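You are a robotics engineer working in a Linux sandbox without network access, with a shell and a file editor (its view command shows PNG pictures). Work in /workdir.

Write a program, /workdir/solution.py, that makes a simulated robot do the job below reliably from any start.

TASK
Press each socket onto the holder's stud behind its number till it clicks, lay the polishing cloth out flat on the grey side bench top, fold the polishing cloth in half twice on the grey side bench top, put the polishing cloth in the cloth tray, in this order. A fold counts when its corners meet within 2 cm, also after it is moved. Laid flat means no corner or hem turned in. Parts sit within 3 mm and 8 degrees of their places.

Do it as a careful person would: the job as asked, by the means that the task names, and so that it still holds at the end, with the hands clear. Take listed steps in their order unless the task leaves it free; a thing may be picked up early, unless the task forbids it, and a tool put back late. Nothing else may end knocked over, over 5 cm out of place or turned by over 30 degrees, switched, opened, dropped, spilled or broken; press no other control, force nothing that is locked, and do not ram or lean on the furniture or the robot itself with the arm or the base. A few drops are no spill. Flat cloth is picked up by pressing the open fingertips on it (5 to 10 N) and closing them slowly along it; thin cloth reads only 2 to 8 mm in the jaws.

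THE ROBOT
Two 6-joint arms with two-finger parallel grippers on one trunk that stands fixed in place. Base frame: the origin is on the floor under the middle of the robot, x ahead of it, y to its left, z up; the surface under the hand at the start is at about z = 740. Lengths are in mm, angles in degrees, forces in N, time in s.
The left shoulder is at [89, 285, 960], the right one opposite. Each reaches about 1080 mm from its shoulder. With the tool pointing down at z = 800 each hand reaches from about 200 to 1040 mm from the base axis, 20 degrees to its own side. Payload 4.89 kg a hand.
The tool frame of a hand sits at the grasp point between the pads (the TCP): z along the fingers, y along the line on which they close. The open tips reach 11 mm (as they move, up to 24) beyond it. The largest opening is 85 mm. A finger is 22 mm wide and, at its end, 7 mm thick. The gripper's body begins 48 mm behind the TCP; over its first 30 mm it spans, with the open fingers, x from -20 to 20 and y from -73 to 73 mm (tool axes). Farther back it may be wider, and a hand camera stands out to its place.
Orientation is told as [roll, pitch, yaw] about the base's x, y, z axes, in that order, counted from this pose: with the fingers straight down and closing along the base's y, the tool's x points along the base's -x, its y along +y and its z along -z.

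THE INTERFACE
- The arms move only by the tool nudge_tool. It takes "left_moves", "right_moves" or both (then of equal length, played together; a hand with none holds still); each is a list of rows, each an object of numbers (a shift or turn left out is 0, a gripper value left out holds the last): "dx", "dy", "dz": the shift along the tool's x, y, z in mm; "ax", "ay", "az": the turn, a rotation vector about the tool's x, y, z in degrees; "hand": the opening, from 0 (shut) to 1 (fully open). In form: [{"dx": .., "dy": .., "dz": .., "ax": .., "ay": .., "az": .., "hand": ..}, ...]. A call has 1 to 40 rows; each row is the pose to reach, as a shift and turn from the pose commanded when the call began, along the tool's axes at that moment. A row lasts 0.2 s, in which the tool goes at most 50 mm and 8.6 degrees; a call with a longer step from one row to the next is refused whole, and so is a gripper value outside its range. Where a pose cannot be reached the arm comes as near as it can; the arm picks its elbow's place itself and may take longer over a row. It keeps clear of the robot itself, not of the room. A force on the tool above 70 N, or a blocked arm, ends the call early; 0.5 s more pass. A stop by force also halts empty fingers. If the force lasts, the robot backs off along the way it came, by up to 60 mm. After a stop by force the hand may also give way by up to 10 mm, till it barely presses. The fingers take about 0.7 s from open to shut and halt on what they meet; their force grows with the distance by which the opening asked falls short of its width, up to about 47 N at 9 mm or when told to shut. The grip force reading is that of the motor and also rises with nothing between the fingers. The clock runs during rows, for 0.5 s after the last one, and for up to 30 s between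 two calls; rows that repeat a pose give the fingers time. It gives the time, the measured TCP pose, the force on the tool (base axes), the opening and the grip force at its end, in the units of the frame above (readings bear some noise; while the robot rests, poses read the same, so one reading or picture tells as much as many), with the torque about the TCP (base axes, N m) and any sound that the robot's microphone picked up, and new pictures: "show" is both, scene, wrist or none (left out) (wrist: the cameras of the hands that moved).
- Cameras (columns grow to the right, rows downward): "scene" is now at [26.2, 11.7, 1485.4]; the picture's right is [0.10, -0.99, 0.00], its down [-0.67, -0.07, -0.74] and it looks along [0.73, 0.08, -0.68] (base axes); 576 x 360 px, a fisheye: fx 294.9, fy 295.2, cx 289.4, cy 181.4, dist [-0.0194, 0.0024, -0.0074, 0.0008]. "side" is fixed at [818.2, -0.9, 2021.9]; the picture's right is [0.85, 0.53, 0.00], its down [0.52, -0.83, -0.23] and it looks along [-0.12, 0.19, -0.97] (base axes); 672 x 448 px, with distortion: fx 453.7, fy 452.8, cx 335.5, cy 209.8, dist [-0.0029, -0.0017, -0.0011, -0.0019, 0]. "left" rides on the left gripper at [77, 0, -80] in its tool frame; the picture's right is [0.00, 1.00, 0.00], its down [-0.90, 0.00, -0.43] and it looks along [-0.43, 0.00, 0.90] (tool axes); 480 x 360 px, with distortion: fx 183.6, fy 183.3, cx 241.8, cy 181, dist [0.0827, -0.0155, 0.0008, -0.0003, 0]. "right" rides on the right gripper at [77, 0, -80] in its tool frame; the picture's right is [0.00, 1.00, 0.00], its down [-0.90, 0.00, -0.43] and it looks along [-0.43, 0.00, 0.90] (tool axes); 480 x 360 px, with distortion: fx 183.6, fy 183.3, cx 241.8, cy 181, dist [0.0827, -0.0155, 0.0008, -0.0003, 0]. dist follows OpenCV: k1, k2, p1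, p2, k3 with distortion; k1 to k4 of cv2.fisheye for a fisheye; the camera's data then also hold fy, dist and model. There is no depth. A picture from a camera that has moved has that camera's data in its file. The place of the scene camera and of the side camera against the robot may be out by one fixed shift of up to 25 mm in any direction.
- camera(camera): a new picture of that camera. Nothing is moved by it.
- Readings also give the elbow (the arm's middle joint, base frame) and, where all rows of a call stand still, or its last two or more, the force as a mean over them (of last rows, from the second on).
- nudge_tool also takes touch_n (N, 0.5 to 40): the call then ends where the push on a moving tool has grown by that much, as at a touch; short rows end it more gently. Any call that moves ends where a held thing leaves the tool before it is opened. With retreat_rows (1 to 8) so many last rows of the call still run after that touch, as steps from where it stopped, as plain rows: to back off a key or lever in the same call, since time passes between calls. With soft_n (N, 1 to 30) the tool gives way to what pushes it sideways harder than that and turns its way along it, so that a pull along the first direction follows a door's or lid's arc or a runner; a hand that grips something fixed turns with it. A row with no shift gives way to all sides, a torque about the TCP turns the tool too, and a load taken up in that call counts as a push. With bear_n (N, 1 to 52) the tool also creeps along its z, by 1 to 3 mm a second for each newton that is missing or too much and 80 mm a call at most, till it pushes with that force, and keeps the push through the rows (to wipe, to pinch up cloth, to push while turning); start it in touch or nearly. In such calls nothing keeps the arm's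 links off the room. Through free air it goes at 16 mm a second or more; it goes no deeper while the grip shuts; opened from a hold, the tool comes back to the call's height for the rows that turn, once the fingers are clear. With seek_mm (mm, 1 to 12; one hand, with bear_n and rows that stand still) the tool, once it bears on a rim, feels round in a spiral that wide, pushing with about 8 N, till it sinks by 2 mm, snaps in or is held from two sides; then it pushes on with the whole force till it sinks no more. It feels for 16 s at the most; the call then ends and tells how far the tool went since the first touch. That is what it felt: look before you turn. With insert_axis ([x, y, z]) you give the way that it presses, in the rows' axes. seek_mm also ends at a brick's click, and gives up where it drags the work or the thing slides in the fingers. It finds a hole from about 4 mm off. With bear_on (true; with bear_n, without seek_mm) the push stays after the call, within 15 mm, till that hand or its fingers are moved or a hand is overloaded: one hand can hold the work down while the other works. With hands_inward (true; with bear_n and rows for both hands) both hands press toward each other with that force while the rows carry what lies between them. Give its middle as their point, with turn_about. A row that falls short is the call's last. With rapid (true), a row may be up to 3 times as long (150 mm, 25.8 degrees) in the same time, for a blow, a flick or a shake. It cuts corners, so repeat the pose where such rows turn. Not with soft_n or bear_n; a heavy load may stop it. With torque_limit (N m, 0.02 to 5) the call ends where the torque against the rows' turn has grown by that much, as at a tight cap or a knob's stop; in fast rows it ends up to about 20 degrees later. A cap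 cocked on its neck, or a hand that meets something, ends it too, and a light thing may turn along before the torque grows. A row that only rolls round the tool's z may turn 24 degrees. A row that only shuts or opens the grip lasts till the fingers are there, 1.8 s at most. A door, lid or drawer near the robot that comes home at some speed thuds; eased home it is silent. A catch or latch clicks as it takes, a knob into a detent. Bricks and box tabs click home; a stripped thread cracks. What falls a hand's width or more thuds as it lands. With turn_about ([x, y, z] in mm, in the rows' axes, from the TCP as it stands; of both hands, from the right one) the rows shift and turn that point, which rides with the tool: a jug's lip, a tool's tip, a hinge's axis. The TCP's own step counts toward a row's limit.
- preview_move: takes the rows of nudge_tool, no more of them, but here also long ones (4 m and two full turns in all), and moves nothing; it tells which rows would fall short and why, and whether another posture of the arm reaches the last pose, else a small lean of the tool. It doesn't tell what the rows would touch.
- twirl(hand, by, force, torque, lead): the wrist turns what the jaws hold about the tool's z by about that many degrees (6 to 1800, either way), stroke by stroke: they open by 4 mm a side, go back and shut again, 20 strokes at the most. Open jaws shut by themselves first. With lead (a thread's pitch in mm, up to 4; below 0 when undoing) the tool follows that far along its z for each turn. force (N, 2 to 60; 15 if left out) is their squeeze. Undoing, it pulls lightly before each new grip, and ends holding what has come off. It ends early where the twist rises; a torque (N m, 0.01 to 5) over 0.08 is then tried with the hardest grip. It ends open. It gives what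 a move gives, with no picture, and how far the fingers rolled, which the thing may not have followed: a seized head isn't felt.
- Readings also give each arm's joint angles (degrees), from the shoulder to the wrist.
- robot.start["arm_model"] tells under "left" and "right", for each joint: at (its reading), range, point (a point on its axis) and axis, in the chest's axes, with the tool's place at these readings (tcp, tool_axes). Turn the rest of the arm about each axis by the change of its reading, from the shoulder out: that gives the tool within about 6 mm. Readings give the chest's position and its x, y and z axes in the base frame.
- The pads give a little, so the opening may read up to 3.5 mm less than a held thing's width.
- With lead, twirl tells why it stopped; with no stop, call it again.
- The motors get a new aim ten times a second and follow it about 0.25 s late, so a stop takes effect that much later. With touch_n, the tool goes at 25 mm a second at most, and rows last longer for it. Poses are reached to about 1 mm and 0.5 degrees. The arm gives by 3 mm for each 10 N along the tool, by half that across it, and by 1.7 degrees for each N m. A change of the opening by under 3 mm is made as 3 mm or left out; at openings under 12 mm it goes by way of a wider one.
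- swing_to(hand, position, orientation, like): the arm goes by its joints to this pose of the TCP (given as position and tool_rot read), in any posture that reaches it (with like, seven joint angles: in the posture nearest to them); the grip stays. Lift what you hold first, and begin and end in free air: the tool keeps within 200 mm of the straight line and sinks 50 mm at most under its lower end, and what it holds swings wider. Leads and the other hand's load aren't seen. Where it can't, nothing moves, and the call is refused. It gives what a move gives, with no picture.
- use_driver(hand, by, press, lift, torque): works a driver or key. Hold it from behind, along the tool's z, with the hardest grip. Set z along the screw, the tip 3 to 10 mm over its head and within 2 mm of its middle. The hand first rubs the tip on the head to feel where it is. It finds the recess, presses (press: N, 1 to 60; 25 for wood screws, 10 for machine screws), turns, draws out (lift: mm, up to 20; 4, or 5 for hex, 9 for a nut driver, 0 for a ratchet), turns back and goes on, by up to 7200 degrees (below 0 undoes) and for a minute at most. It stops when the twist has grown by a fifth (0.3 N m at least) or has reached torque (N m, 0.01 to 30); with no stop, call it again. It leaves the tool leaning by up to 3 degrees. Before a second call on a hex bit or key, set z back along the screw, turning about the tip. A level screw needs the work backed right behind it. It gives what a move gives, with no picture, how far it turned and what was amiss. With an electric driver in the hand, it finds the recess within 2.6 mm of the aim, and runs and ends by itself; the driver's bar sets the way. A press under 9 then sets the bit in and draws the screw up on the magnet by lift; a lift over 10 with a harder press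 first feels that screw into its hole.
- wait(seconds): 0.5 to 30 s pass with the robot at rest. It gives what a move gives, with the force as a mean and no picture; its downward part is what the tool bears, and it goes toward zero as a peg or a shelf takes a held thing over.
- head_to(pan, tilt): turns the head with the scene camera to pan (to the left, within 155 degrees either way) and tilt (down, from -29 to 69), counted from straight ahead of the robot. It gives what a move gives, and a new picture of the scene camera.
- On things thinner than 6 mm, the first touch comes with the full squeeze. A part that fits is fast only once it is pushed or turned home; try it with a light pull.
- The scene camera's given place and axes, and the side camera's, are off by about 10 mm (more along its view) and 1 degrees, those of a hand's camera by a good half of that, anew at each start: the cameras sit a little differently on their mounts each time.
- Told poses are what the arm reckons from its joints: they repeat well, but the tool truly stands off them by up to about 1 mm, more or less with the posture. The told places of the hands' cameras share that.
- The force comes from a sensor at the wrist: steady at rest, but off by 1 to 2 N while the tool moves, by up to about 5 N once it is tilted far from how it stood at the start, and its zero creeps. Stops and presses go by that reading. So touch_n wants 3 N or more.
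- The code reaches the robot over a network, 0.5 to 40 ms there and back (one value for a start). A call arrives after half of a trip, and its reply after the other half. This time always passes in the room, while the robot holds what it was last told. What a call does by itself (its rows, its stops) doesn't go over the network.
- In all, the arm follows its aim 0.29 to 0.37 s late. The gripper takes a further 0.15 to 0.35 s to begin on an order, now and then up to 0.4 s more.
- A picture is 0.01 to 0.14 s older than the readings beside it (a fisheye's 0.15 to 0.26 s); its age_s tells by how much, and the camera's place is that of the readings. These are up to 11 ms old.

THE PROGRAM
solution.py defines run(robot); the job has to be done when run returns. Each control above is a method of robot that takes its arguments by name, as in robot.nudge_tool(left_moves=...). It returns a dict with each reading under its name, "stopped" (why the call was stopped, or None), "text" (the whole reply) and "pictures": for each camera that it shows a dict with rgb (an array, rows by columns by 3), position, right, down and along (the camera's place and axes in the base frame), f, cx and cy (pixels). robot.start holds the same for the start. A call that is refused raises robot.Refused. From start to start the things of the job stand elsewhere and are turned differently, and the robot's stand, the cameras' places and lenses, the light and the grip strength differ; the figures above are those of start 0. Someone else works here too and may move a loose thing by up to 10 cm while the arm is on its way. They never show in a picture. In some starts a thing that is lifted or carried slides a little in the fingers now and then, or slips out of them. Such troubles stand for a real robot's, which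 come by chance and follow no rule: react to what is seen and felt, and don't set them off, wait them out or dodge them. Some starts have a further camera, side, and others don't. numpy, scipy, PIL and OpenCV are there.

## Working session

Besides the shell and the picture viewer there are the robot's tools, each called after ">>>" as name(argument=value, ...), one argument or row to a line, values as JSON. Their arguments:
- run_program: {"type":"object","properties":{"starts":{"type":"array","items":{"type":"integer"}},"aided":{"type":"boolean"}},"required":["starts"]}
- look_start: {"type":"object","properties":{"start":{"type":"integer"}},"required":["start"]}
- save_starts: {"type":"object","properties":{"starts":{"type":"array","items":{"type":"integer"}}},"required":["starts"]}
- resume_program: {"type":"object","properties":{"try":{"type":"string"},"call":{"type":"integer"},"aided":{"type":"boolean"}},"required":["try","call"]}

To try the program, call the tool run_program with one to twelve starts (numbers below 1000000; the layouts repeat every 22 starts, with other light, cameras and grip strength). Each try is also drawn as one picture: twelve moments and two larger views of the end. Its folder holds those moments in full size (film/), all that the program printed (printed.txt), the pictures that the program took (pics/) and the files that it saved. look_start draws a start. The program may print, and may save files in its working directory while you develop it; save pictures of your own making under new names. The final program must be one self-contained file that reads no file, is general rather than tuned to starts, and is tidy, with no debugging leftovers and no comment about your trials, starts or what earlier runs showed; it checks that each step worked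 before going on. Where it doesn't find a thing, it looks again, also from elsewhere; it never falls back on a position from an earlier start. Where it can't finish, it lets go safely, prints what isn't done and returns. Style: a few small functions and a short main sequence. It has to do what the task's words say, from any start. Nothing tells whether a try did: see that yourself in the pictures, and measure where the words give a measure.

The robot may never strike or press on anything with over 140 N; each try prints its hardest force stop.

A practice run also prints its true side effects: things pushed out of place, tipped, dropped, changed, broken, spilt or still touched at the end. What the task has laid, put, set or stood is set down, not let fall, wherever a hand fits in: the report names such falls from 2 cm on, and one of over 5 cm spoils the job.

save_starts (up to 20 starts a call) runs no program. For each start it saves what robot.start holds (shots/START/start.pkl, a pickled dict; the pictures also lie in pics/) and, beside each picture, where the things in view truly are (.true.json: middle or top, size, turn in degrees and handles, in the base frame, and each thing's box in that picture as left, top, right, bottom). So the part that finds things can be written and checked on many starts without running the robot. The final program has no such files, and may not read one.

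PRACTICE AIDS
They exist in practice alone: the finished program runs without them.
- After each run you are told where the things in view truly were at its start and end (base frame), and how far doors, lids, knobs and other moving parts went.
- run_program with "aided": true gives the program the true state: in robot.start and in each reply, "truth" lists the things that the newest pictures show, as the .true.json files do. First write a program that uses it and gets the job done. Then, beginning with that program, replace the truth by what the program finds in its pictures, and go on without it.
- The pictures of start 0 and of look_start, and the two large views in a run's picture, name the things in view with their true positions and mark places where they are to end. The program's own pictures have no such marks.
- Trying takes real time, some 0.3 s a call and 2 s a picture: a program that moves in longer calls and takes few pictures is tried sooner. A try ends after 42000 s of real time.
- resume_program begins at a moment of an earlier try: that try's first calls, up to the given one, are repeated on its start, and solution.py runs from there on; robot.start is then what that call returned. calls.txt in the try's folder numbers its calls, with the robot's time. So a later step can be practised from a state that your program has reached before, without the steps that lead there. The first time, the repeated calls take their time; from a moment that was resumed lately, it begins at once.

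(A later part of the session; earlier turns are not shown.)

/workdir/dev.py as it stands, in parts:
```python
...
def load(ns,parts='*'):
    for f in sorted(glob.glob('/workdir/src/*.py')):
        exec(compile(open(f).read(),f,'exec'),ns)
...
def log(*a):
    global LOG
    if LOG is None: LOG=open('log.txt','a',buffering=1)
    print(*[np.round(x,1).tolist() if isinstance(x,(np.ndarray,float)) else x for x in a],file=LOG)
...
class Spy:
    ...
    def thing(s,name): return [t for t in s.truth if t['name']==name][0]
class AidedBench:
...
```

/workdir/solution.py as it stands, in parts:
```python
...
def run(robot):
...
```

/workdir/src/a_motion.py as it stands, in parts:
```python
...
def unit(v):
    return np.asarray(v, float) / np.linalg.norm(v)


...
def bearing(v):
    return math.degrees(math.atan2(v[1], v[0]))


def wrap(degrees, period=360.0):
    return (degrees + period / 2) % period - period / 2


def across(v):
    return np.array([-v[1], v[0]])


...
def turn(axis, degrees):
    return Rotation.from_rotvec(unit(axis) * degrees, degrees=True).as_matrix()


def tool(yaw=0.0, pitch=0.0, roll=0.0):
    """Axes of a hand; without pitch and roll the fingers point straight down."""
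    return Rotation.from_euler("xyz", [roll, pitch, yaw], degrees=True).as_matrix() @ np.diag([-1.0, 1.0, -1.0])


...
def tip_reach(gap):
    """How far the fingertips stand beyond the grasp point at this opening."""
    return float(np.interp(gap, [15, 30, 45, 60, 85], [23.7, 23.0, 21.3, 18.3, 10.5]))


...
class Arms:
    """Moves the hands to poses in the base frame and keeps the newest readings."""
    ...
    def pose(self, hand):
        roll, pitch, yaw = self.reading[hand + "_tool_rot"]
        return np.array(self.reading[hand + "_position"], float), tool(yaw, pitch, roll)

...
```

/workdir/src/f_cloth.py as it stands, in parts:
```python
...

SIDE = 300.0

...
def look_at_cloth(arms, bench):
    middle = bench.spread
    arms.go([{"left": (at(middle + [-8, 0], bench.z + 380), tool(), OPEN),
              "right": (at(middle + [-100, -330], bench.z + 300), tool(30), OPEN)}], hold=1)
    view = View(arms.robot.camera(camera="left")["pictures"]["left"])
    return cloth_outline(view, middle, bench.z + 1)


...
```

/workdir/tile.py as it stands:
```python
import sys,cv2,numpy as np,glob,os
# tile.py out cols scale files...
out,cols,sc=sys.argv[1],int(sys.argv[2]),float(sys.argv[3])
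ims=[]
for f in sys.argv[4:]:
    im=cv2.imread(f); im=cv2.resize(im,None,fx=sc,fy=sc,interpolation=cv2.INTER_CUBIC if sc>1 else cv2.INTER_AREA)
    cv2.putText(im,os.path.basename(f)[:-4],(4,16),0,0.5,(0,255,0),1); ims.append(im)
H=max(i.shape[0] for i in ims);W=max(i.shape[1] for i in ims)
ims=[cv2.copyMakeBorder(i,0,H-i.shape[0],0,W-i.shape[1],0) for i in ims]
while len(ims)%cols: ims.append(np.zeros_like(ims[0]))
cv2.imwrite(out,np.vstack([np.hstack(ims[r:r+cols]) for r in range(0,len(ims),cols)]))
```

>>> run_program(
  starts=[4,0,12,6],
  aided=true,
)

```text
start 4: the program ran to its end; ended at 125 s after 46 calls; force stops 0; side effects: none; picture: runs/007_start4/film.png
truly, at the start (base frame, mm): ten millimetre socket middle [620.0, 449.0, 763.0], turned -90.0 degrees; eleven millimetre socket middle [680.0, 425.0, 763.0], turned -53.0 degrees; twelve millimetre socket middle [620.0, 303.0, 763.0], turned -16.0 degrees; thirteen millimetre socket middle [680.0, 328.0, 763.0], turned 21.0 degrees; fourteen millimetre socket middle [680.0, 522.0, 763.0], turned 58.0 degrees; fifteen millimetre socket middle [620.0, 352.0, 763.0], turned 95.0 degrees; seventeen millimetre socket middle [680.0, 376.0, 763.0], turned 132.0 degrees; nineteen millimetre socket middle [620.0, 400.0, 763.0], turned 169.0 degrees; twenty-one millimetre socket middle [680.0, 473.0, 763.0], turned -154.0 degrees; twenty-two millimetre socket middle [620.0, 497.0, 763.0], turned -117.0 degrees; twenty-four millimetre socket middle [680.0, 279.0, 763.0], turned -80.0 degrees; polishing cloth middle [750.0, 8.0, 760.0], its own corners [[759.0, 138.0, 741.0], [740.0, 18.0, 741.0], [692.0, -115.0, 741.0], [739.0, -96.0, 752.0]], 20% lying open; grey side bench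 top top [863.0, 95.0, 740.0], turned -90.0 degrees; cloth tray inside top [718.0, -279.0, 744.0], turned -80.0 degrees; draining pan middle [650.0, 400.0, 746.0], turned -90.0 degrees; socket holder middle [820.0, 375.0, 751.0], turned -90.0 degrees
truly, at the end (base frame, mm): ten millimetre socket middle [620.0, 449.0, 763.0], turned -90.0 degrees; eleven millimetre socket middle [680.0, 425.0, 763.0], turned -53.0 degrees; twelve millimetre socket middle [620.0, 303.0, 763.0], turned -16.0 degrees; thirteen millimetre socket middle [680.0, 328.0, 763.0], turned 21.0 degrees; fourteen millimetre socket middle [680.0, 522.0, 763.0], turned 58.0 degrees; fifteen millimetre socket middle [620.0, 352.0, 763.0], turned 95.0 degrees; seventeen millimetre socket middle [680.0, 376.0, 763.0], turned 132.0 degrees; nineteen millimetre socket middle [620.0, 400.0, 763.0], turned 169.0 degrees; twenty-one millimetre socket middle [680.0, 473.0, 763.0], turned -154.0 degrees; twenty-two millimetre socket middle [620.0, 497.0, 763.0], turned -117.0 degrees; twenty-four millimetre socket middle [680.0, 279.0, 763.0], turned -80.0 degrees; polishing cloth middle [750.0, 46.0, 742.0], its own corners [[603.0, 227.0, 741.0], [857.0, 178.0, 742.0], [844.0, -124.0, 757.0], [587.0, -107.0, 741.0]], 87% lying open; grey side bench top top [863.0, 95.0, 740.0], turned -90.0 degrees; cloth tray inside top [717.0, -318.0, 744.0], turned -80.0 degrees; cloth tray middle [717.0, -318.0, 757.0], turned -80.0 degrees

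start 0: the program ran to its end; ended at 141 s after 49 calls; force stops 1, the hardest at 70 N; side effects: sk tray was pushed out of place; picture: runs/007_start0/film.png
truly, at the start (base frame, mm): ten millimetre socket middle [620.0, 449.0, 763.0], turned -90.0 degrees; eleven millimetre socket middle [680.0, 425.0, 763.0], turned -53.0 degrees; twelve millimetre socket middle [620.0, 303.0, 763.0], turned -16.0 degrees; thirteen millimetre socket middle [680.0, 328.0, 763.0], turned 21.0 degrees; fourteen millimetre socket middle [680.0, 522.0, 763.0], turned 58.0 degrees; fifteen millimetre socket middle [620.0, 352.0, 763.0], turned 95.0 degrees; seventeen millimetre socket middle [680.0, 376.0, 763.0], turned 132.0 degrees; nineteen millimetre socket middle [620.0, 400.0, 763.0], turned 169.0 degrees; twenty-one millimetre socket middle [680.0, 473.0, 763.0], turned -154.0 degrees; twenty-two millimetre socket middle [620.0, 497.0, 763.0], turned -117.0 degrees; twenty-four millimetre socket middle [680.0, 279.0, 763.0], turned -80.0 degrees; polishing cloth middle [750.0, 10.0, 762.0], its own corners [[759.0, 138.0, 741.0], [739.0, 18.0, 741.0], [696.0, -113.0, 747.0], [755.0, -94.0, 783.0]], 19% lying open; grey side bench top top [863.0, 95.0, 740.0], turned -90.0 degrees; cloth tray inside top [719.0, -251.0, 744.0], turned -113.0 degrees; cloth tray middle [719.0, -251.0, 757.0], turned -113.0 degrees; draining pan middle [650.0, 400.0, 746.0], turned -90.0 degrees
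truly, at the end (base frame, mm): ten millimetre socket middle [620.0, 449.0, 763.0], turned -90.0 degrees; eleven millimetre socket middle [680.0, 425.0, 763.0], turned -53.0 degrees; twelve millimetre socket middle [620.0, 303.0, 763.0], turned -16.0 degrees; thirteen millimetre socket middle [680.0, 328.0, 763.0], turned 21.0 degrees; fourteen millimetre socket middle [680.0, 522.0, 763.0], turned 58.0 degrees; fifteen millimetre socket middle [620.0, 352.0, 763.0], turned 95.0 degrees; seventeen millimetre socket middle [680.0, 376.0, 763.0], turned 132.0 degrees; nineteen millimetre socket middle [620.0, 400.0, 763.0], turned 169.0 degrees; twenty-one millimetre socket middle [680.0, 473.0, 763.0], turned -154.0 degrees; twenty-two millimetre socket middle [620.0, 497.0, 763.0], turned -117.0 degrees; twenty-four millimetre socket middle [680.0, 279.0, 763.0], turned -80.0 degrees; polishing cloth middle [634.0, 63.0, 750.0], its own corners [[692.0, 166.0, 742.0], [564.0, 156.0, 741.0], [649.0, -118.0, 780.0], [536.0, -11.0, 741.0]], 32% lying open; grey side bench top top [863.0, 95.0, 740.0], turned -90.0 degrees; cloth tray inside top [720.0, -319.0, 744.0], turned -113.0 degrees; socket holder middle [844.0, 325.0, 751.0], turned -90.0 degrees; cloth tray middle [720.0, -319.0, 757.0], turned -113.0 degrees

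start 12: the program ran to its end; ended at 97 s after 36 calls; force stops 0; side effects: sk tray was pushed out of place; picture: runs/007_start12/film.png
truly, at the start (base frame, mm): ten millimetre socket middle [620.0, 399.0, 763.0], turned -90.0 degrees; eleven millimetre socket middle [680.0, 375.0, 763.0], turned -53.0 degrees; twelve millimetre socket middle [620.0, 253.0, 763.0], turned -16.0 degrees; thirteen millimetre socket middle [680.0, 278.0, 763.0], turned 21.0 degrees; fourteen millimetre socket middle [680.0, 472.0, 763.0], turned 58.0 degrees; fifteen millimetre socket middle [620.0, 302.0, 763.0], turned 95.0 degrees; seventeen millimetre socket middle [680.0, 326.0, 763.0], turned 132.0 degrees; nineteen millimetre socket middle [620.0, 350.0, 763.0], turned 169.0 degrees; twenty-one millimetre socket middle [680.0, 423.0, 763.0], turned -154.0 degrees; twenty-two millimetre socket middle [620.0, 447.0, 763.0], turned -117.0 degrees; twenty-four millimetre socket middle [680.0, 229.0, 763.0], turned -80.0 degrees; polishing cloth middle [759.0, -40.0, 765.0], its own corners [[755.0, 91.0, 741.0], [740.0, -32.0, 741.0], [697.0, -152.0, 745.0], [843.0, -76.0, 741.0]], 23% lying open; grey side bench top top [863.0, 45.0, 740.0], turned -90.0 degrees; cloth tray inside top [726.0, -227.0, 744.0], turned -92.0 degrees; draining pan middle [650.0, 350.0, 746.0], turned -90.0 degrees; cloth tray middle [726.0, -227.0, 757.0], turned -92.0 degrees
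truly, at the end (base frame, mm): ten millimetre socket middle [620.0, 399.0, 763.0], turned -90.0 degrees; eleven millimetre socket middle [680.0, 375.0, 763.0], turned -53.0 degrees; twelve millimetre socket middle [620.0, 253.0, 763.0], turned -16.0 degrees; thirteen millimetre socket middle [680.0, 278.0, 763.0], turned 21.0 degrees; fourteen millimetre socket middle [680.0, 472.0, 763.0], turned 58.0 degrees; fifteen millimetre socket middle [620.0, 302.0, 763.0], turned 95.0 degrees; seventeen millimetre socket middle [680.0, 326.0, 763.0], turned 132.0 degrees; nineteen millimetre socket middle [620.0, 350.0, 763.0], turned 169.0 degrees; twenty-one millimetre socket middle [680.0, 423.0, 763.0], turned -154.0 degrees; twenty-two millimetre socket middle [620.0, 447.0, 763.0], turned -117.0 degrees; twenty-four millimetre socket middle [680.0, 229.0, 763.0], turned -80.0 degrees; polishing cloth middle [810.0, -58.0, 744.0], its own corners [[833.0, 178.0, 741.0], [624.0, -69.0, 741.0], [876.0, -271.0, 741.0], [806.0, -99.0, 741.0]], 65% lying open; grey side bench top top [863.0, 45.0, 740.0], turned -90.0 degrees; cloth tray inside top [725.0, -369.0, 744.0], turned -92.0 degrees; cloth tray middle [725.0, -369.0, 757.0], turned -92.0 degrees

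start 6: the program ran to its end; ended at 131 s after 46 calls; force stops 0; side effects: sk tray was pushed out of place; picture: runs/007_start6/film.png
truly, at the start (base frame, mm): ten millimetre socket middle [570.0, 399.0, 763.0], turned -90.0 degrees; eleven millimetre socket middle [630.0, 375.0, 763.0], turned -53.0 degrees; twelve millimetre socket middle [570.0, 254.0, 763.0], turned -16.0 degrees; thirteen millimetre socket middle [630.0, 278.0, 763.0], turned 21.0 degrees; fourteen millimetre socket middle [630.0, 472.0, 763.0], turned 58.0 degrees; fifteen millimetre socket middle [570.0, 302.0, 763.0], turned 95.0 degrees; seventeen millimetre socket middle [630.0, 326.0, 763.0], turned 132.0 degrees; nineteen millimetre socket middle [570.0, 351.0, 763.0], turned 169.0 degrees; twenty-one millimetre socket middle [630.0, 423.0, 763.0], turned -154.0 degrees; twenty-two millimetre socket middle [570.0, 448.0, 763.0], turned -117.0 degrees; twenty-four millimetre socket middle [630.0, 229.0, 763.0], turned -80.0 degrees; polishing cloth middle [693.0, -36.0, 763.0], its own corners [[709.0, 88.0, 741.0], [689.0, -32.0, 741.0], [650.0, -165.0, 751.0], [619.0, -71.0, 773.0]], 18% lying open; grey side bench top top [813.0, 45.0, 740.0], turned -90.0 degrees; cloth tray inside top [679.0, -283.0, 744.0], turned -65.0 degrees; cloth tray middle [679.0, -283.0, 757.0], turned -65.0 degrees; draining pan middle [600.0, 350.0, 746.0], turned -90.0 degrees
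truly, at the end (base frame, mm): ten millimetre socket middle [570.0, 399.0, 763.0], turned -90.0 degrees; eleven millimetre socket middle [630.0, 375.0, 763.0], turned -53.0 degrees; twelve millimetre socket middle [570.0, 254.0, 763.0], turned -16.0 degrees; thirteen millimetre socket middle [630.0, 278.0, 763.0], turned 21.0 degrees; fourteen millimetre socket middle [630.0, 472.0, 763.0], turned 58.0 degrees; fifteen millimetre socket middle [570.0, 302.0, 763.0], turned 95.0 degrees; seventeen millimetre socket middle [630.0, 326.0, 763.0], turned 132.0 degrees; nineteen millimetre socket middle [570.0, 351.0, 763.0], turned 169.0 degrees; twenty-one millimetre socket middle [630.0, 423.0, 763.0], turned -154.0 degrees; twenty-two millimetre socket middle [570.0, 448.0, 763.0], turned -117.0 degrees; twenty-four millimetre socket middle [630.0, 229.0, 763.0], turned -80.0 degrees; polishing cloth middle [682.0, -71.0, 744.0], its own corners [[603.0, -135.0, 741.0], [833.0, -135.0, 751.0], [810.0, 116.0, 741.0], [487.0, 40.0, 741.0]], 81% lying open; grey side bench top top [813.0, 45.0, 740.0], turned -90.0 degrees; cloth tray inside top [678.0, -369.0, 744.0], turned -65.0 degrees; cloth tray middle [678.0, -369.0, 757.0], turned -65.0 degrees
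```

```bash
cd /workdir; R=$(ls runs | tail -1 | cut -c1-3); python3 looks.py $R; cut -c1-260 runs/${R}_start4/log.txt | head -32; grep -hE "^(choose|span|\{|area)" runs/${R}_*/log.txt
```

```text
#1 nudge_  t=2.9 (2s) R[738.1,-392.4,784.0] r[0,0,10] F[-0.1,-0.4,0.4] g34.7/0 
#2 nudge_  t=4.3 (2s) R[738.2,-392.4,783.9] r[0,0,10] F[-0.1,-0.2,0.2] g2.7/32 show=wrist left_mean force: [0.29, 0.28, -0.09] | right_mean force: [-0.08, -0.22, 0.24]
    CLOTH [[759, 138, 741], [740, 18, 741], [692, -115, 741], [739, -96, 752]] 0.2 816.0
#3 nudge_  t=5.6 (1s) R[737.7,-433.0,784.5] r[0,0,10] F[-0.2,0.3,0.3] g2.7/33 
#4 nudge_  t=7.0 (1s) R[737.8,-433.0,784.5] r[0,0,10] F[0.0,0.3,0.2] g34.7/0 left_mean force: [0.25, 0.28, -0.06] | right_mean force: [0.03, 0.15, -0.02]
#5 nudge_  t=8.3 (1s) R[738.0,-433.5,880.9] r[0,0,10] F[0.2,0.0,0.0] g34.7/0 
#6 nudge_ look_at_cloth t=10.9 (2s) L[717.3,40.3,1120.1] r[0,0,0] F[0.5,-0.5,0.2] g85.0/0 R[625.1,-289.8,1040.5] r[0,0,30] F[0.3,-0.1,0.4] g85.0/0 
#7 camera look_at_cloth t=None (1s) camera=left 
choose 266.9 266.9 96.8 87.7 81.9 area 21.8
pair [750.7, 142.9] [670.8, -111.8]
#8 nudge_ pinch t=14.3 (2s) L[745.9,125.8,870.8] r[-3,0,-14] F[0.4,0.1,0.0] g50.3/0 R[685.3,-100.6,870.8] r[-3,0,128] F[0.1,0.1,0.7] g49.9/0 
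#9 nudge_ pinch t=15.7 (2s) L[746.8,125.9,768.2] r[-3,0,-14] F[1.0,0.5,0.0] g50.3/0 R[684.8,-100.9,768.1] r[-3,0,128] F[0.0,0.0,0.5] g49.9/0 
#10 nudge_ pinch t=17.6 (6s) L[747.1,125.3,762.3] r[-3,0,-14] F[-1.0,0.4,7.7] g50.7/2 R[685.9,-100.6,763.0] r[-3,0,128] F[-1.5,-0.5,8.5] g50.7/2 bear_n=8.0 left_mean force: [0.11, 0.36, 4.93] | right_mean force: [-0.88, -0.25, 5.54]
#11 nudge_ pinch t=26.0 (40s) L[747.0,124.5,766.8] r[-3,0,-14] F[-0.9,-1.5,8.3] g3.5/12 R[686.6,-99.9,767.4] r[-3,0,128] F[1.1,0.0,8.3] g3.9/9 bear_n=8.0 left_mean force: [0.03, -1.69, 8.61] | right_mean force: [1.21, 0.31, 8.66]
#12 nudge_ pinch t=27.7 (9s) L[746.4,125.6,813.6] r[-3,0,-14] F[0.3,0.3,0.1] g3.5/12 R[685.4,-100.8,813.7] r[-3,0,128] F[0.2,0.2,-0.5] g3.9/8 show=wrist 
    CLOTH [[731, 130, 789], [737, 24, 741], [696, -116, 787], [729, -119, 774]] 0.2 809.0
{'left': True, 'right': True}
#13 nudge_ hold_out t=31.1 (12s) L[666.7,151.0,1107.2] r[-3,0,2] F[0.2,0.0,0.1] g3.5/12 R[664.6,-71.5,1106.6] r[-3,0,143] F[-0.1,-0.3,-0.3] g3.9/9 
#14 nudge_ hold_out t=36.7 (18s) L[666.3,207.1,1107.5] r[-3,0,2] F[0.3,-2.2,-0.1] g3.9/13 R[664.5,-127.7,1106.1] r[-3,0,143] F[0.0,2.2,-0.1] g3.9/8 touch_n=3 show=scene stopped in row 25 (right hand): the force on the tool changed by as much as was asked; the 
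    CLOTH [[650, 206, 1083], [620, 44, 840], [680, -139, 1079], [692, -28, 971]] 0.3 1103.0
span 334.8
#15 nudge_ lay_down t=39.6 (11s) L[495.4,201.9,1013.5] r[-3,0,2] F[-0.2,-0.6,0.0] g3.5/12 R[495.1,-122.3,1014.1] r[-3,0,143] F[0.0,1.0,-0.2] g3.9/9 show=scene left_mean force: [0.43, -0.73, -0.34] | right_mean force: [0.19, 1.2, -0.34]
    CLOTH [[479, 201, 989], [456, 44, 744], [510, -134, 987], [518, -31, 871]] 0.2 1009.0
#16 nudge_ lay_down t=45.0 (25s) L[854.4,202.0,767.9] r[-3,0,2] F[0.4,-1.2,1.8] g3.5/12 R[854.5,-123.1,769.4] r[-3,0,143] F[-0.9,1.1,2.8] g3.9/9 show=both 
    CLOTH [[838, 201, 744], [612, 22, 741], [869, -135, 743], [779, -36, 741]] 0.6 776.0
#17 nudge_ lay_down t=46.7 (5s) L[854.3,202.3,767.9] r[-3,0,2] F[0.3,0.1,0.5] g49.9/0 R[854.4,-123.2,769.0] r[-3,0,143] F[-0.3,0.0,0.4] g50.3/0 left_mean force: [0.29, -0.23, 0.66] | right_mean force: [-0.4, 0.2, 1.02]
#18 nudge_ lay_down t=48.1 (3s) L[854.6,202.6,862.6] r[-3,0,2] F[-0.1,-0.2,-0.6] g49.9/0 R[855.5,-123.0,863.5] r[-3,0,143] F[-0.1,-0.2,-0.2] g50.3/0 
#19 nudge_ look_at_cloth t=52.0 (2s) L[717.1,39.3,1119.1] r[0,0,0] F[0.3,0.4,0.1] g84.6/0 R[625.0,-290.8,1040.0] r[0,0,30] F[0.6,0.1,0.2] g85.0/0 
#20 camera look_at_cloth t=None (1s) camera=left 
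    CLOTH [[849, 225, 741], [612, 22, 741], [852, -201, 741], [785, -36, 741]] 0.7 771.0
choose 387.2 316.4 21.1 111.2 115.8 area 84.9
pair [613.5, 22.1] [843.7, -195.0]
choose 262.0 267.2 109.1 100.2 83.3 area 23.4
{'left': True, 'right': True}
span 427.2
choose 330 435.6 24.0 70.6 77.8 area 65.5
{'left': True, 'right': True}
span 430.7
choose 288.1 322.2 49.9 103.8 120.3 area 37.9
{'left': True, 'right': True}
span 275.7
area 31.6
choose 316.7 319.4 128.2 97.7 78.9 area 37.6
{'left': True, 'right': True}
span 343.2
choose 295.9 332.5 321.6 109.6 114.4 area 78.6
{'left': False, 'right': True}
choose 293.1 437.5 44.1 107.6 119.2 area 82.2
{'left': False, 'right': True}
area 83.2
choose 266.9 266.9 96.8 87.7 81.9 area 21.8
{'left': True, 'right': True}
span 334.8
choose 387.2 316.4 21.1 111.2 115.8 area 84.9
{'left': True, 'right': True}
span 290.6
choose 438.6 316.8 9.2 100.3 99.6 area 104.6
{'left': True, 'right': True}
span 292.8
area 105.6
choose 262.1 266.6 76.0 99.5 80.9 area 20.5
{'left': True, 'right': True}
span 363.3
choose 370.8 256.6 5.0 106.6 109.2 area 65.4
{'left': True, 'right': True}
span 228.1
choose 396.0 275.6 8.6 107.3 88.4 area 76.7
{'left': True, 'right': True}
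span 256.6
area 98.7
```

View /workdir/pics/a.png

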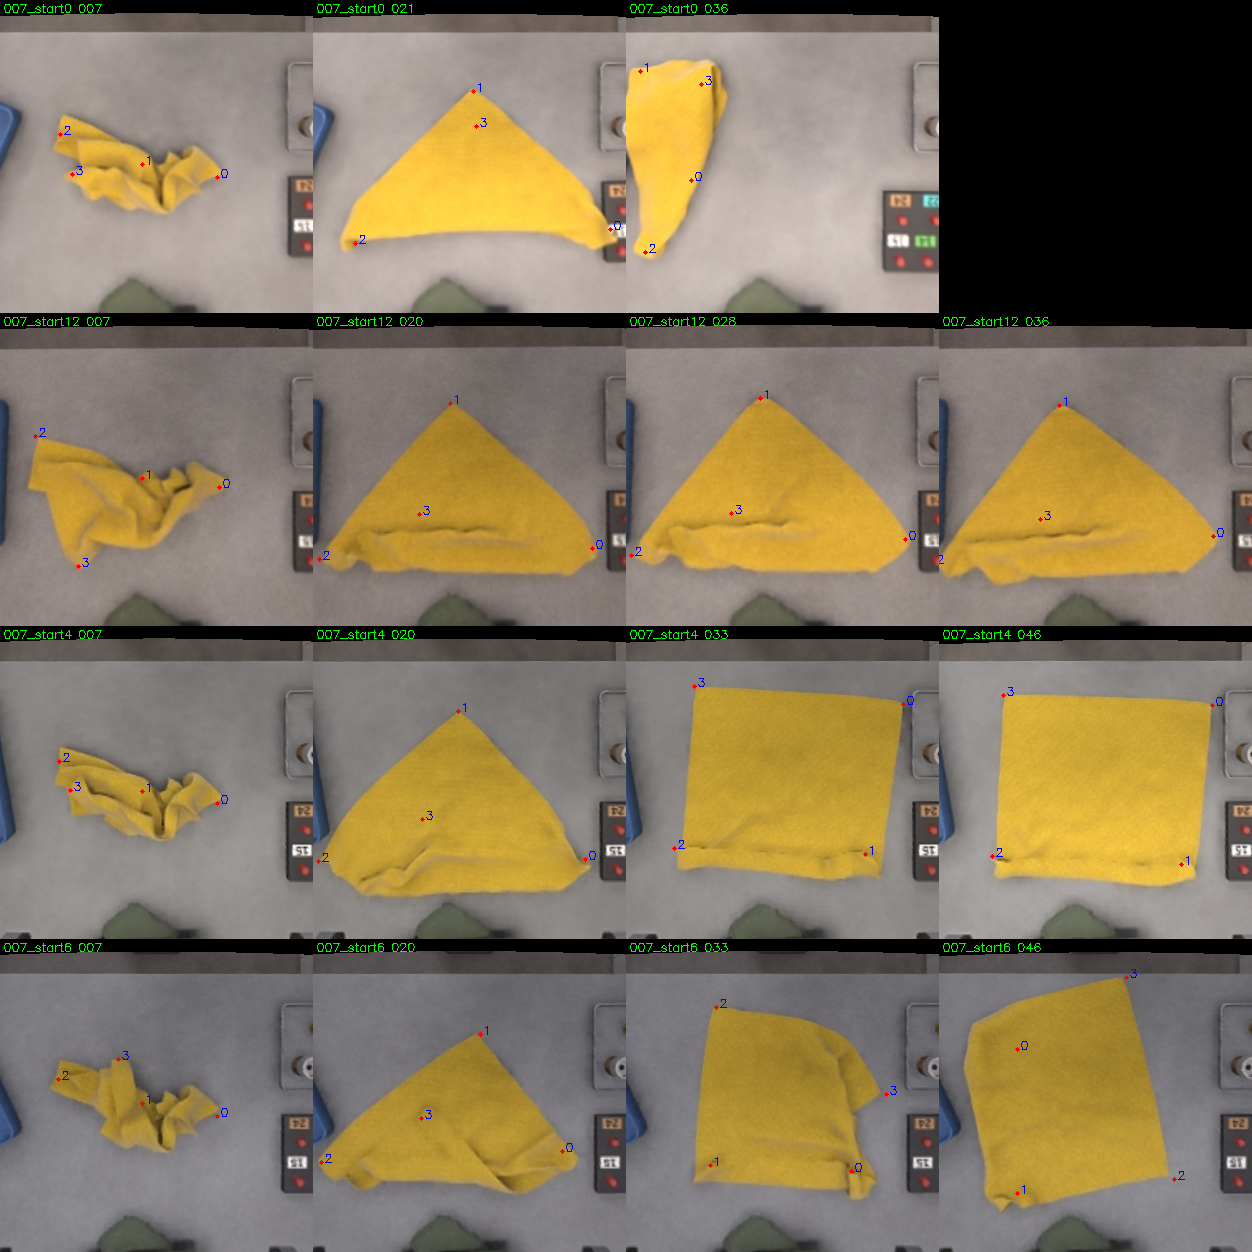

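```bash
cd /workdir; sed -i 's/|taken)")/|taken|(left|right)_mean force)")/' dev.py; sed -E 's/ ?\|? ?(left|right)_mean force: \[[^]]*\]//g' runs/007_start0/log.txt | cut -c1-330 | sed -n '25,46p'; echo; sed -E 's/ ?\|? ?(left|right)_mean force: \[[^]]*\]//g' runs/007_start12/log.txt | cut -c1-200 | sed -n '27,36p'; cat > pk.py <<'E'
import sys,pickle,cv2,numpy as np,subprocess,os
fs=[]
os.makedirs('/tmp/pk',exist_ok=True)
for k,f in enumerate(sys.argv[3:]):
    p=pickle.load(open(f,'rb')); n=f'/tmp/pk/{f.split("/")[-2][9:]}_{os.path.basename(f)[1:-4]}.png'; cv2.imwrite(n,p['rgb'][:,:,::-1]); fs.append(n)
subprocess.run(['python3','/workdir/tile.py','/workdir/pics/a.png',sys.argv[1],sys.argv[2]]+fs)
E
ls runs/007_start4/p*.pkl | xargs -n1 basename | tr '\n' ' '; cd runs/007_start4; python3 ../../pk.py 4 0.85 ../007_start4/p038_{left,right}.pkl ../007_start4/p04{0,1}_scene.pkl ../007_start4/p042_{left,right,scene}.pkl ../007_start4/p046_left.pkl
```

```text
#16 nudge_ lay_down t=43.5 (11s) L[495.2,247.5,1010.9] r[-3,0,2] F[-0.4,-1.2,0.6] g3.2/16 R[496.6,-167.5,1010.3] r[-3,0,137] F[0.0,1.2,-0.1] g1.6/47 show=scene
    CLOTH [[482, 247, 985], [503, 53, 762], [509, -179, 974], [528, 38, 797]] 0.2 1002.0
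#17 nudge_ lay_down t=49.0 (20s) L[841.6,248.7,776.6] r[-3,0,2] F[-3.7,-1.4,4.3] g3.2/16 R[842.3,-168.4,770.0] r[-3,0,137] F[0.0,1.1,-0.1] g1.6/47 show=both stops so far: 1, the hardest at 70 N | stopped in row 24 (left hand): the force on the tool passed its limit at 70 N (the readings are from after the stop); the commanded po
    CLOTH [[828, 248, 752], [620, 47, 741], [835, -157, 741], [677, 49, 741]] 0.5 767.0
#18 nudge_ lay_down t=50.8 (6s) L[855.2,247.3,768.6] r[-3,0,2] F[-4.6,-3.2,2.4] g51.2/0 R[854.3,-169.3,768.4] r[-3,0,137] F[-0.3,-0.2,0.2] g50.1/0 stops so far: 1, the hardest at 70 N
#19 nudge_ lay_down t=52.3 (3s) L[855.1,249.0,862.9] r[-3,0,2] F[-0.4,-0.3,0.4] g50.1/0 R[855.4,-169.0,863.4] r[-3,0,137] F[-0.6,-0.2,-0.5] g50.1/0 stops so far: 1, the hardest at 70 N
#20 nudge_ look_at_cloth t=55.9 (2s) L[717.1,40.2,1119.6] r[0,0,0] F[0.0,0.8,-0.3] g84.8/0 R[626.4,-289.9,1040.9] r[0,0,30] F[-0.1,0.0,0.1] g85.2/0 stops so far: 1, the hardest at 70 N
#21 camera look_at_cloth t=None (1s) camera=left 
    CLOTH [[842, 266, 753], [621, 47, 741], [865, -142, 742], [677, 51, 741]] 0.5 769.0
choose 330 435.6 24.0 70.6 77.8 area 65.5
pair [860.3, 276.8] [873.8, -158.7]
#22 nudge_ pinch t=59.4 (2s) L[856.0,258.3,869.8] r[-3,0,-12] F[-0.1,-0.5,-0.1] g50.1/0 R[856.6,-153.3,870.7] r[3,0,69] F[-0.3,0.3,-0.4] g50.1/0 stops so far: 1, the hardest at 70 N
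#23 nudge_ pinch t=61.8 (4s) L[856.8,259.2,773.7] r[-2,0,-12] F[-3.5,3.0,11.4] g50.8/3 R[856.4,-152.3,767.8] r[3,0,69] F[0.1,-0.2,0.0] g50.1/0 stops so far: 1, the hardest at 70 N
#24 nudge_ pinch t=63.7 (5s) L[856.7,259.0,773.9] r[-2,0,-12] F[0.6,1.5,8.2] g50.4/2 R[856.6,-152.7,762.0] r[3,0,69] F[-0.5,-1.8,7.3] g50.4/1 bear_n=8.0 | stops so far: 1, the hardest at 70 N
#25 nudge_ pinch t=67.8 (15s) L[857.5,262.7,777.3] r[-2,0,-12] F[-0.4,10.1,6.9] g12.0/45 R[856.0,-152.0,765.0] r[3,0,69] F[-1.4,1.1,7.3] g10.8/47 bear_n=8.0 | stops so far: 1, the hardest at 70 N
#26 nudge_ pinch t=69.5 (7s) L[856.1,259.4,823.5] r[-3,0,-12] F[-0.5,1.9,-8.6] g12.0/45 R[856.1,-152.0,810.4] r[3,0,69] F[-0.2,0.2,-0.5] g10.8/47 show=wrist stops so far: 1, the hardest at 70 N
    CLOTH [[847, 265, 795], [639, 39, 741], [854, -165, 784], [693, 50, 741]] 0.5 810.0
{'left': True, 'right': True}
#27 nudge_ hold_out t=71.3 (7s) L[857.1,256.7,967.0] r[-3,0,-12] F[-0.2,-0.5,0.5] g0.0/38 R[856.5,-147.1,963.6] r[3,0,69] F[-0.3,0.1,-0.4] g10.8/47 stops so far: 1, the hardest at 70 N | stopped in row 6 (left hand): the held thing left the tool; the commanded pose is now the measured one
#28 nudge_ hold_out t=80.9 (26s) L[778.5,256.7,1025.5] r[-3,0,-12] F[-0.1,-0.3,0.3] g0.0/38 R[778.2,-158.4,1024.1] r[3,0,69] F[0.2,0.3,-0.4] g10.8/47 touch_n=3 show=scene stops so far: 1, the hardest at 70 N
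    CLOTH [[899, 118, 743], [689, -121, 741], [775, -172, 998], [728, -124, 743]] 0.3 1023.0
#29 nudge_ hold_out t=89.6 (22s) L[699.0,256.4,1083.8] r[-3,0,-12] F[-0.2,-0.6,-0.2] g0.0/38 R[699.1,-169.9,1084.4] r[3,0,69] F[0.2,-0.1,-0.4] g10.8/47 touch_n=3 show=scene stops so far: 1, the hardest at 70 N

#17 nudge_ lay_down t=42.4 (8s) L[855.2,159.4,769.1] r[-3,0,6] F[-0.6,0.1,-0.3] g49.6/0 R[856.3,-176.8,770.6] r[3,0,32] F[-0.5,0.2,0.1] g49.6/0
#18 nudge_ lay_down t=43.9 (2s) L[854.8,158.6,863.5] r[-3,0,6] F[-0.5,-0.3,-0.7] g49.6/0 R[855.3,-176.9,863.4] r[3,0,32] F[0.4,0.5,-0.5] g49.6/0 
#19 nudge_ look_at_cloth t=46.4 (1s) L[717.9,-10.3,1119.6] r[0,0,0] F[-0.1,0.0,-0.2] g85.2/0 R[625.7,-339.8,1040.1] r[0,0,30] F[0.5,0.4,0.4] g85.2/0 
#20 camera look_at_cloth t=None (1s) camera=left 
    CLOTH [[853, 186, 741], [620, -42, 741], [871, -251, 741], [798, -91, 741]] 0.6 768.0
choose 295.9 332.5 321.6 109.6 114.4 area 78.6
pair [862.2, 191.6] [621.8, -38.2]
#21 nudge_ pinch t=49.7 (2s) L[856.4,175.3,871.2] r[-3,0,-18] F[-0.4,-0.3,-0.3] g50.4/0 R[640.3,-38.4,869.9] r[-3,0,94] F[-0.1,0.0,-0.2] g50.4/0 
#22 nudge_ pinch t=52.2 (2s) L[856.8,175.8,773.1] r[-2,0,-18] F[-1.6,1.7,8.4] g50.8/3 R[639.5,-37.6,767.5] r[-3,0,94] F[-0.1,0.1,0.3] g50.4/0 
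#23 nudge_ pinch t=54.1 (3s) L[856.8,175.8,773.2] r[-2,0,-18] F[-0.7,1.2,8.0] g50.8/2 R[640.6,-37.6,762.0] r[-3,0,94] F[-1.3,-0.9,7.1] g50.8/2 bear_n=8.0
p002_right.pkl p007_left.pkl p012_left.pkl p012_right.pkl p014_scene.pkl p015_scene.pkl p016_left.pkl p016_right.pkl p016_scene.pkl p020_left.pkl p025_left.pkl p025_right.pkl p027_scene.pkl p028_scene.pkl p029_left.pkl p029_right.pkl p029_scene.pkl p033_left.pkl p038_left.pkl p038_right.pkl p040_scene.pkl p041_scene.pkl p042_left.pkl p042_right.pkl p042_scene.pkl p046_left.pkl 
```

View /workdir/pics/a.png

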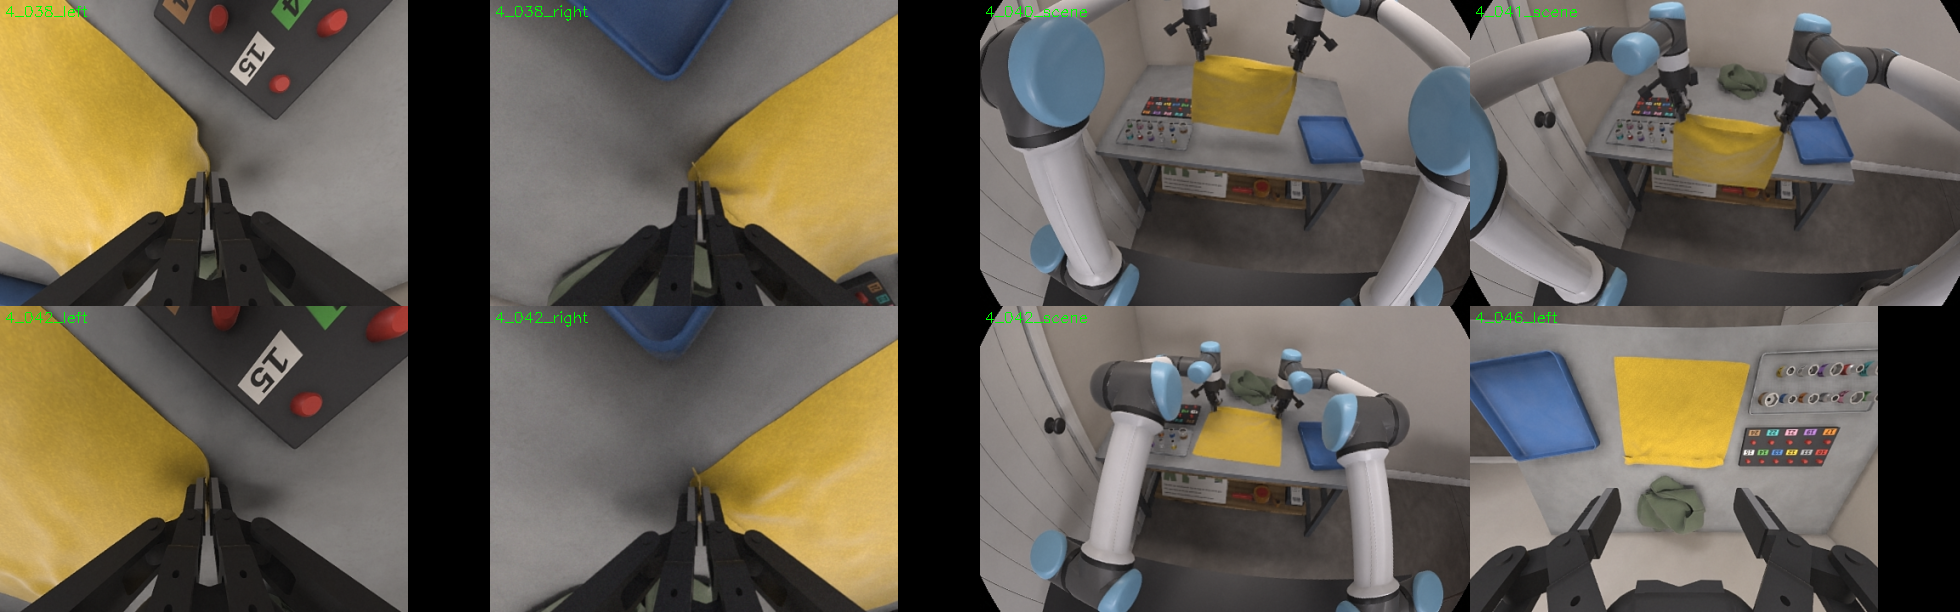

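```bash
cd /workdir; sed -i 's/^SIDE = 300.0/SIDE = 335.0/' src/f_cloth.py; cat >> dev.py <<'E'
def run_no(): return int(os.path.basename(os.getcwd())[:3])
def snap(spy,name='left'):
    return spy.camera(camera=name)
E
cat > solution.py <<'E'
import sys; sys.path.insert(0,'/workdir')
import dev; dev.load(globals())
from dev import log
def tipgo(arms,legs,**kw):
    return arms.go([{h:(np.asarray(p)-R[:,2]*tip_reach(g),R,g) for h,(p,R,g) in leg.items()} for leg in legs],**kw)
def run(robot):
    robot=dev.Spy(robot); arms=Arms(robot); bench=dev.AidedBench(robot)
    C=np.array(robot.thing('polishing cloth')['own_corners'])[:,:2]
    v=dev.run_no()-8
    # mode, gap, outer pad beyond, x inset, closing steps
    mode,gap,out,inset,n,rel=[('diag',36,2,0,3,14),('side',34,3,8,3,14),('side',24,3,6,2,14),('front',26,3,12,2,14)][v]
    e=unit(C[0]-C[3]); d=-across(e)
    G={}
    for h,c,s in (('left',C[0],1),('right',C[3],-1)):
        o={'diag':unit(s*e-d),'side':s*e,'front':-d}[mode]
        spot=c-o*(gap/2-out)+{'diag':0*d,'side':d*inset,'front':-s*e*inset}[mode]
        home={'diag':s*45,'side':0,'front':-s*90}[mode]
        G[h]=(spot,turn(at(across(o),0),3)@tool(home+wrap(bearing(o)-90-home,180)))
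    P=lambda z,g:{h:(at(p,740+z),R,g) for h,(p,R) in G.items()}
    tipgo(arms,[P(100,gap)]); tipgo(arms,[P(4,gap)],step=30)
    arms.go([{h:(None,None,gap) for h in G}],hold=5,bear_n=8,show='wrist')
    arms.go([{h:(None,None,g) for h in G} for g in np.linspace(gap,0,n+1)[1:]],bear_n=8,show='wrist')
    tipgo(arms,[P(40,0)],step=15,show='wrist')
    if min(arms.gap(h) for h in HANDS)<0.4: return
    span=np.linalg.norm(G['left'][0]-G['right'][0])+gap-2*out-25
    sw=90-bearing(e)
    Q=lambda x,z,yaw,g=0:{h:([bench.front+x,33+s*span/2,740+z],turn([0,0,1],sw-s*yaw*(mode=='diag'))@G[h][1],g) for h,s in zip(HANDS,(1,-1))}
    tipgo(arms,[Q(130,200,20),Q(100,350,45),Q(-40,350,45),Q(-40,295,45)],step=30,hold=1,show='both')
    tipgo(arms,[Q(50,285,45),Q(300,45,90),Q(360,rel,90)],step=20,show='both')
    tipgo(arms,[Q(360,rel,90,40)],show='wrist')
    tipgo(arms,[Q(360,100,90,40)])
    look_at_cloth(arms,bench)
E
cat > lg.py <<'E'
import sys,re,glob
for d in sorted(glob.glob('runs/'+sys.argv[1]+'*')):
    print(d)
    for l in open(d+'/log.txt'):
        if len(sys.argv)>2 and not re.search(sys.argv[2],l): continue
        l=re.sub(r' ?\|? ?(left|right)_mean force: \[[^]]*\]|stops so far[^|]*|nudge_ | r\[[^]]*\]|show=\w+|; the commanded pose.*','',l.rstrip())
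        print(l[:int(sys.argv[3]) if len(sys.argv)>3 else 200])
E
```

```text
(no output)
```

>>> resume_program(
  try="007_start4",
  call=46,
  aided=true,
)

```text
start 4: the program ran to its end; ended at 155 s after 11 calls; force stops 0; side effects: none; picture: runs/008_start4/film.png
truly, at the start (base frame, mm): ten millimetre socket middle [620.0, 449.0, 763.0], turned -90.0 degrees; eleven millimetre socket middle [680.0, 425.0, 763.0], turned -53.0 degrees; twelve millimetre socket middle [620.0, 303.0, 763.0], turned -16.0 degrees; thirteen millimetre socket middle [680.0, 328.0, 763.0], turned 21.0 degrees; fourteen millimetre socket middle [680.0, 522.0, 763.0], turned 58.0 degrees; fifteen millimetre socket middle [620.0, 352.0, 763.0], turned 95.0 degrees; seventeen millimetre socket middle [680.0, 376.0, 763.0], turned 132.0 degrees; nineteen millimetre socket middle [620.0, 400.0, 763.0], turned 169.0 degrees; twenty-one millimetre socket middle [680.0, 473.0, 763.0], turned -154.0 degrees; twenty-two millimetre socket middle [620.0, 497.0, 763.0], turned -117.0 degrees; twenty-four millimetre socket middle [680.0, 279.0, 763.0], turned -80.0 degrees; polishing cloth middle [750.0, 8.0, 760.0], its own corners [[759.0, 138.0, 741.0], [740.0, 18.0, 741.0], [692.0, -115.0, 741.0], [739.0, -96.0, 752.0]], 20% lying open; grey side bench top top [863.0, 95.0, 740.0], turned -90.0 degrees; cloth tray inside top [718.0, -279.0, 744.0], turned -80.0 degrees; draining pan middle [650.0, 400.0, 746.0], turned -90.0 degrees; socket holder middle [820.0, 375.0, 751.0], turned -90.0 degrees
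truly, at the end (base frame, mm): ten millimetre socket middle [620.0, 449.0, 763.0], turned -90.0 degrees; eleven millimetre socket middle [680.0, 425.0, 763.0], turned -53.0 degrees; twelve millimetre socket middle [620.0, 303.0, 763.0], turned -16.0 degrees; thirteen millimetre socket middle [680.0, 328.0, 763.0], turned 21.0 degrees; fourteen millimetre socket middle [680.0, 522.0, 763.0], turned 58.0 degrees; fifteen millimetre socket middle [620.0, 352.0, 763.0], turned 95.0 degrees; seventeen millimetre socket middle [680.0, 376.0, 763.0], turned 132.0 degrees; nineteen millimetre socket middle [620.0, 400.0, 763.0], turned 169.0 degrees; twenty-one millimetre socket middle [680.0, 473.0, 763.0], turned -154.0 degrees; twenty-two millimetre socket middle [620.0, 497.0, 763.0], turned -117.0 degrees; twenty-four millimetre socket middle [680.0, 279.0, 763.0], turned -80.0 degrees; polishing cloth middle [785.0, 51.0, 745.0], its own corners [[867.0, 214.0, 764.0], [624.0, 187.0, 741.0], [655.0, -142.0, 742.0], [853.0, 26.0, 776.0]], 77% lying open; grey side bench top top [863.0, 95.0, 740.0], turned -90.0 degrees; cloth tray inside top [717.0, -318.0, 744.0], turned -80.0 degrees; cloth tray middle [717.0, -318.0, 757.0], turned -80.0 degrees
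```

>>> resume_program(
  try="007_start4",
  call=46,
  aided=true,
)

```text
start 4: the program ran to its end; ended at 155 s after 11 calls; force stops 0; side effects: none; picture: runs/009_start4/film.png
truly, at the start (base frame, mm): ten millimetre socket middle [620.0, 449.0, 763.0], turned -90.0 degrees; eleven millimetre socket middle [680.0, 425.0, 763.0], turned -53.0 degrees; twelve millimetre socket middle [620.0, 303.0, 763.0], turned -16.0 degrees; thirteen millimetre socket middle [680.0, 328.0, 763.0], turned 21.0 degrees; fourteen millimetre socket middle [680.0, 522.0, 763.0], turned 58.0 degrees; fifteen millimetre socket middle [620.0, 352.0, 763.0], turned 95.0 degrees; seventeen millimetre socket middle [680.0, 376.0, 763.0], turned 132.0 degrees; nineteen millimetre socket middle [620.0, 400.0, 763.0], turned 169.0 degrees; twenty-one millimetre socket middle [680.0, 473.0, 763.0], turned -154.0 degrees; twenty-two millimetre socket middle [620.0, 497.0, 763.0], turned -117.0 degrees; twenty-four millimetre socket middle [680.0, 279.0, 763.0], turned -80.0 degrees; polishing cloth middle [750.0, 8.0, 760.0], its own corners [[759.0, 138.0, 741.0], [740.0, 18.0, 741.0], [692.0, -115.0, 741.0], [739.0, -96.0, 752.0]], 20% lying open; grey side bench top top [863.0, 95.0, 740.0], turned -90.0 degrees; cloth tray inside top [718.0, -279.0, 744.0], turned -80.0 degrees; draining pan middle [650.0, 400.0, 746.0], turned -90.0 degrees; socket holder middle [820.0, 375.0, 751.0], turned -90.0 degrees
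truly, at the end (base frame, mm): ten millimetre socket middle [620.0, 449.0, 763.0], turned -90.0 degrees; eleven millimetre socket middle [680.0, 425.0, 763.0], turned -53.0 degrees; twelve millimetre socket middle [620.0, 303.0, 763.0], turned -16.0 degrees; thirteen millimetre socket middle [680.0, 328.0, 763.0], turned 21.0 degrees; fourteen millimetre socket middle [680.0, 522.0, 763.0], turned 58.0 degrees; fifteen millimetre socket middle [620.0, 352.0, 763.0], turned 95.0 degrees; seventeen millimetre socket middle [680.0, 376.0, 763.0], turned 132.0 degrees; nineteen millimetre socket middle [620.0, 400.0, 763.0], turned 169.0 degrees; twenty-one millimetre socket middle [680.0, 473.0, 763.0], turned -154.0 degrees; twenty-two millimetre socket middle [620.0, 497.0, 763.0], turned -117.0 degrees; twenty-four millimetre socket middle [680.0, 279.0, 763.0], turned -80.0 degrees; polishing cloth middle [792.0, 19.0, 743.0], its own corners [[892.0, 181.0, 771.0], [629.0, 174.0, 741.0], [641.0, -158.0, 743.0], [889.0, -120.0, 742.0]], 84% lying open; grey side bench top top [863.0, 95.0, 740.0], turned -90.0 degrees; cloth tray inside top [717.0, -318.0, 744.0], turned -80.0 degrees; cloth tray middle [717.0, -318.0, 757.0], turned -80.0 degrees
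```

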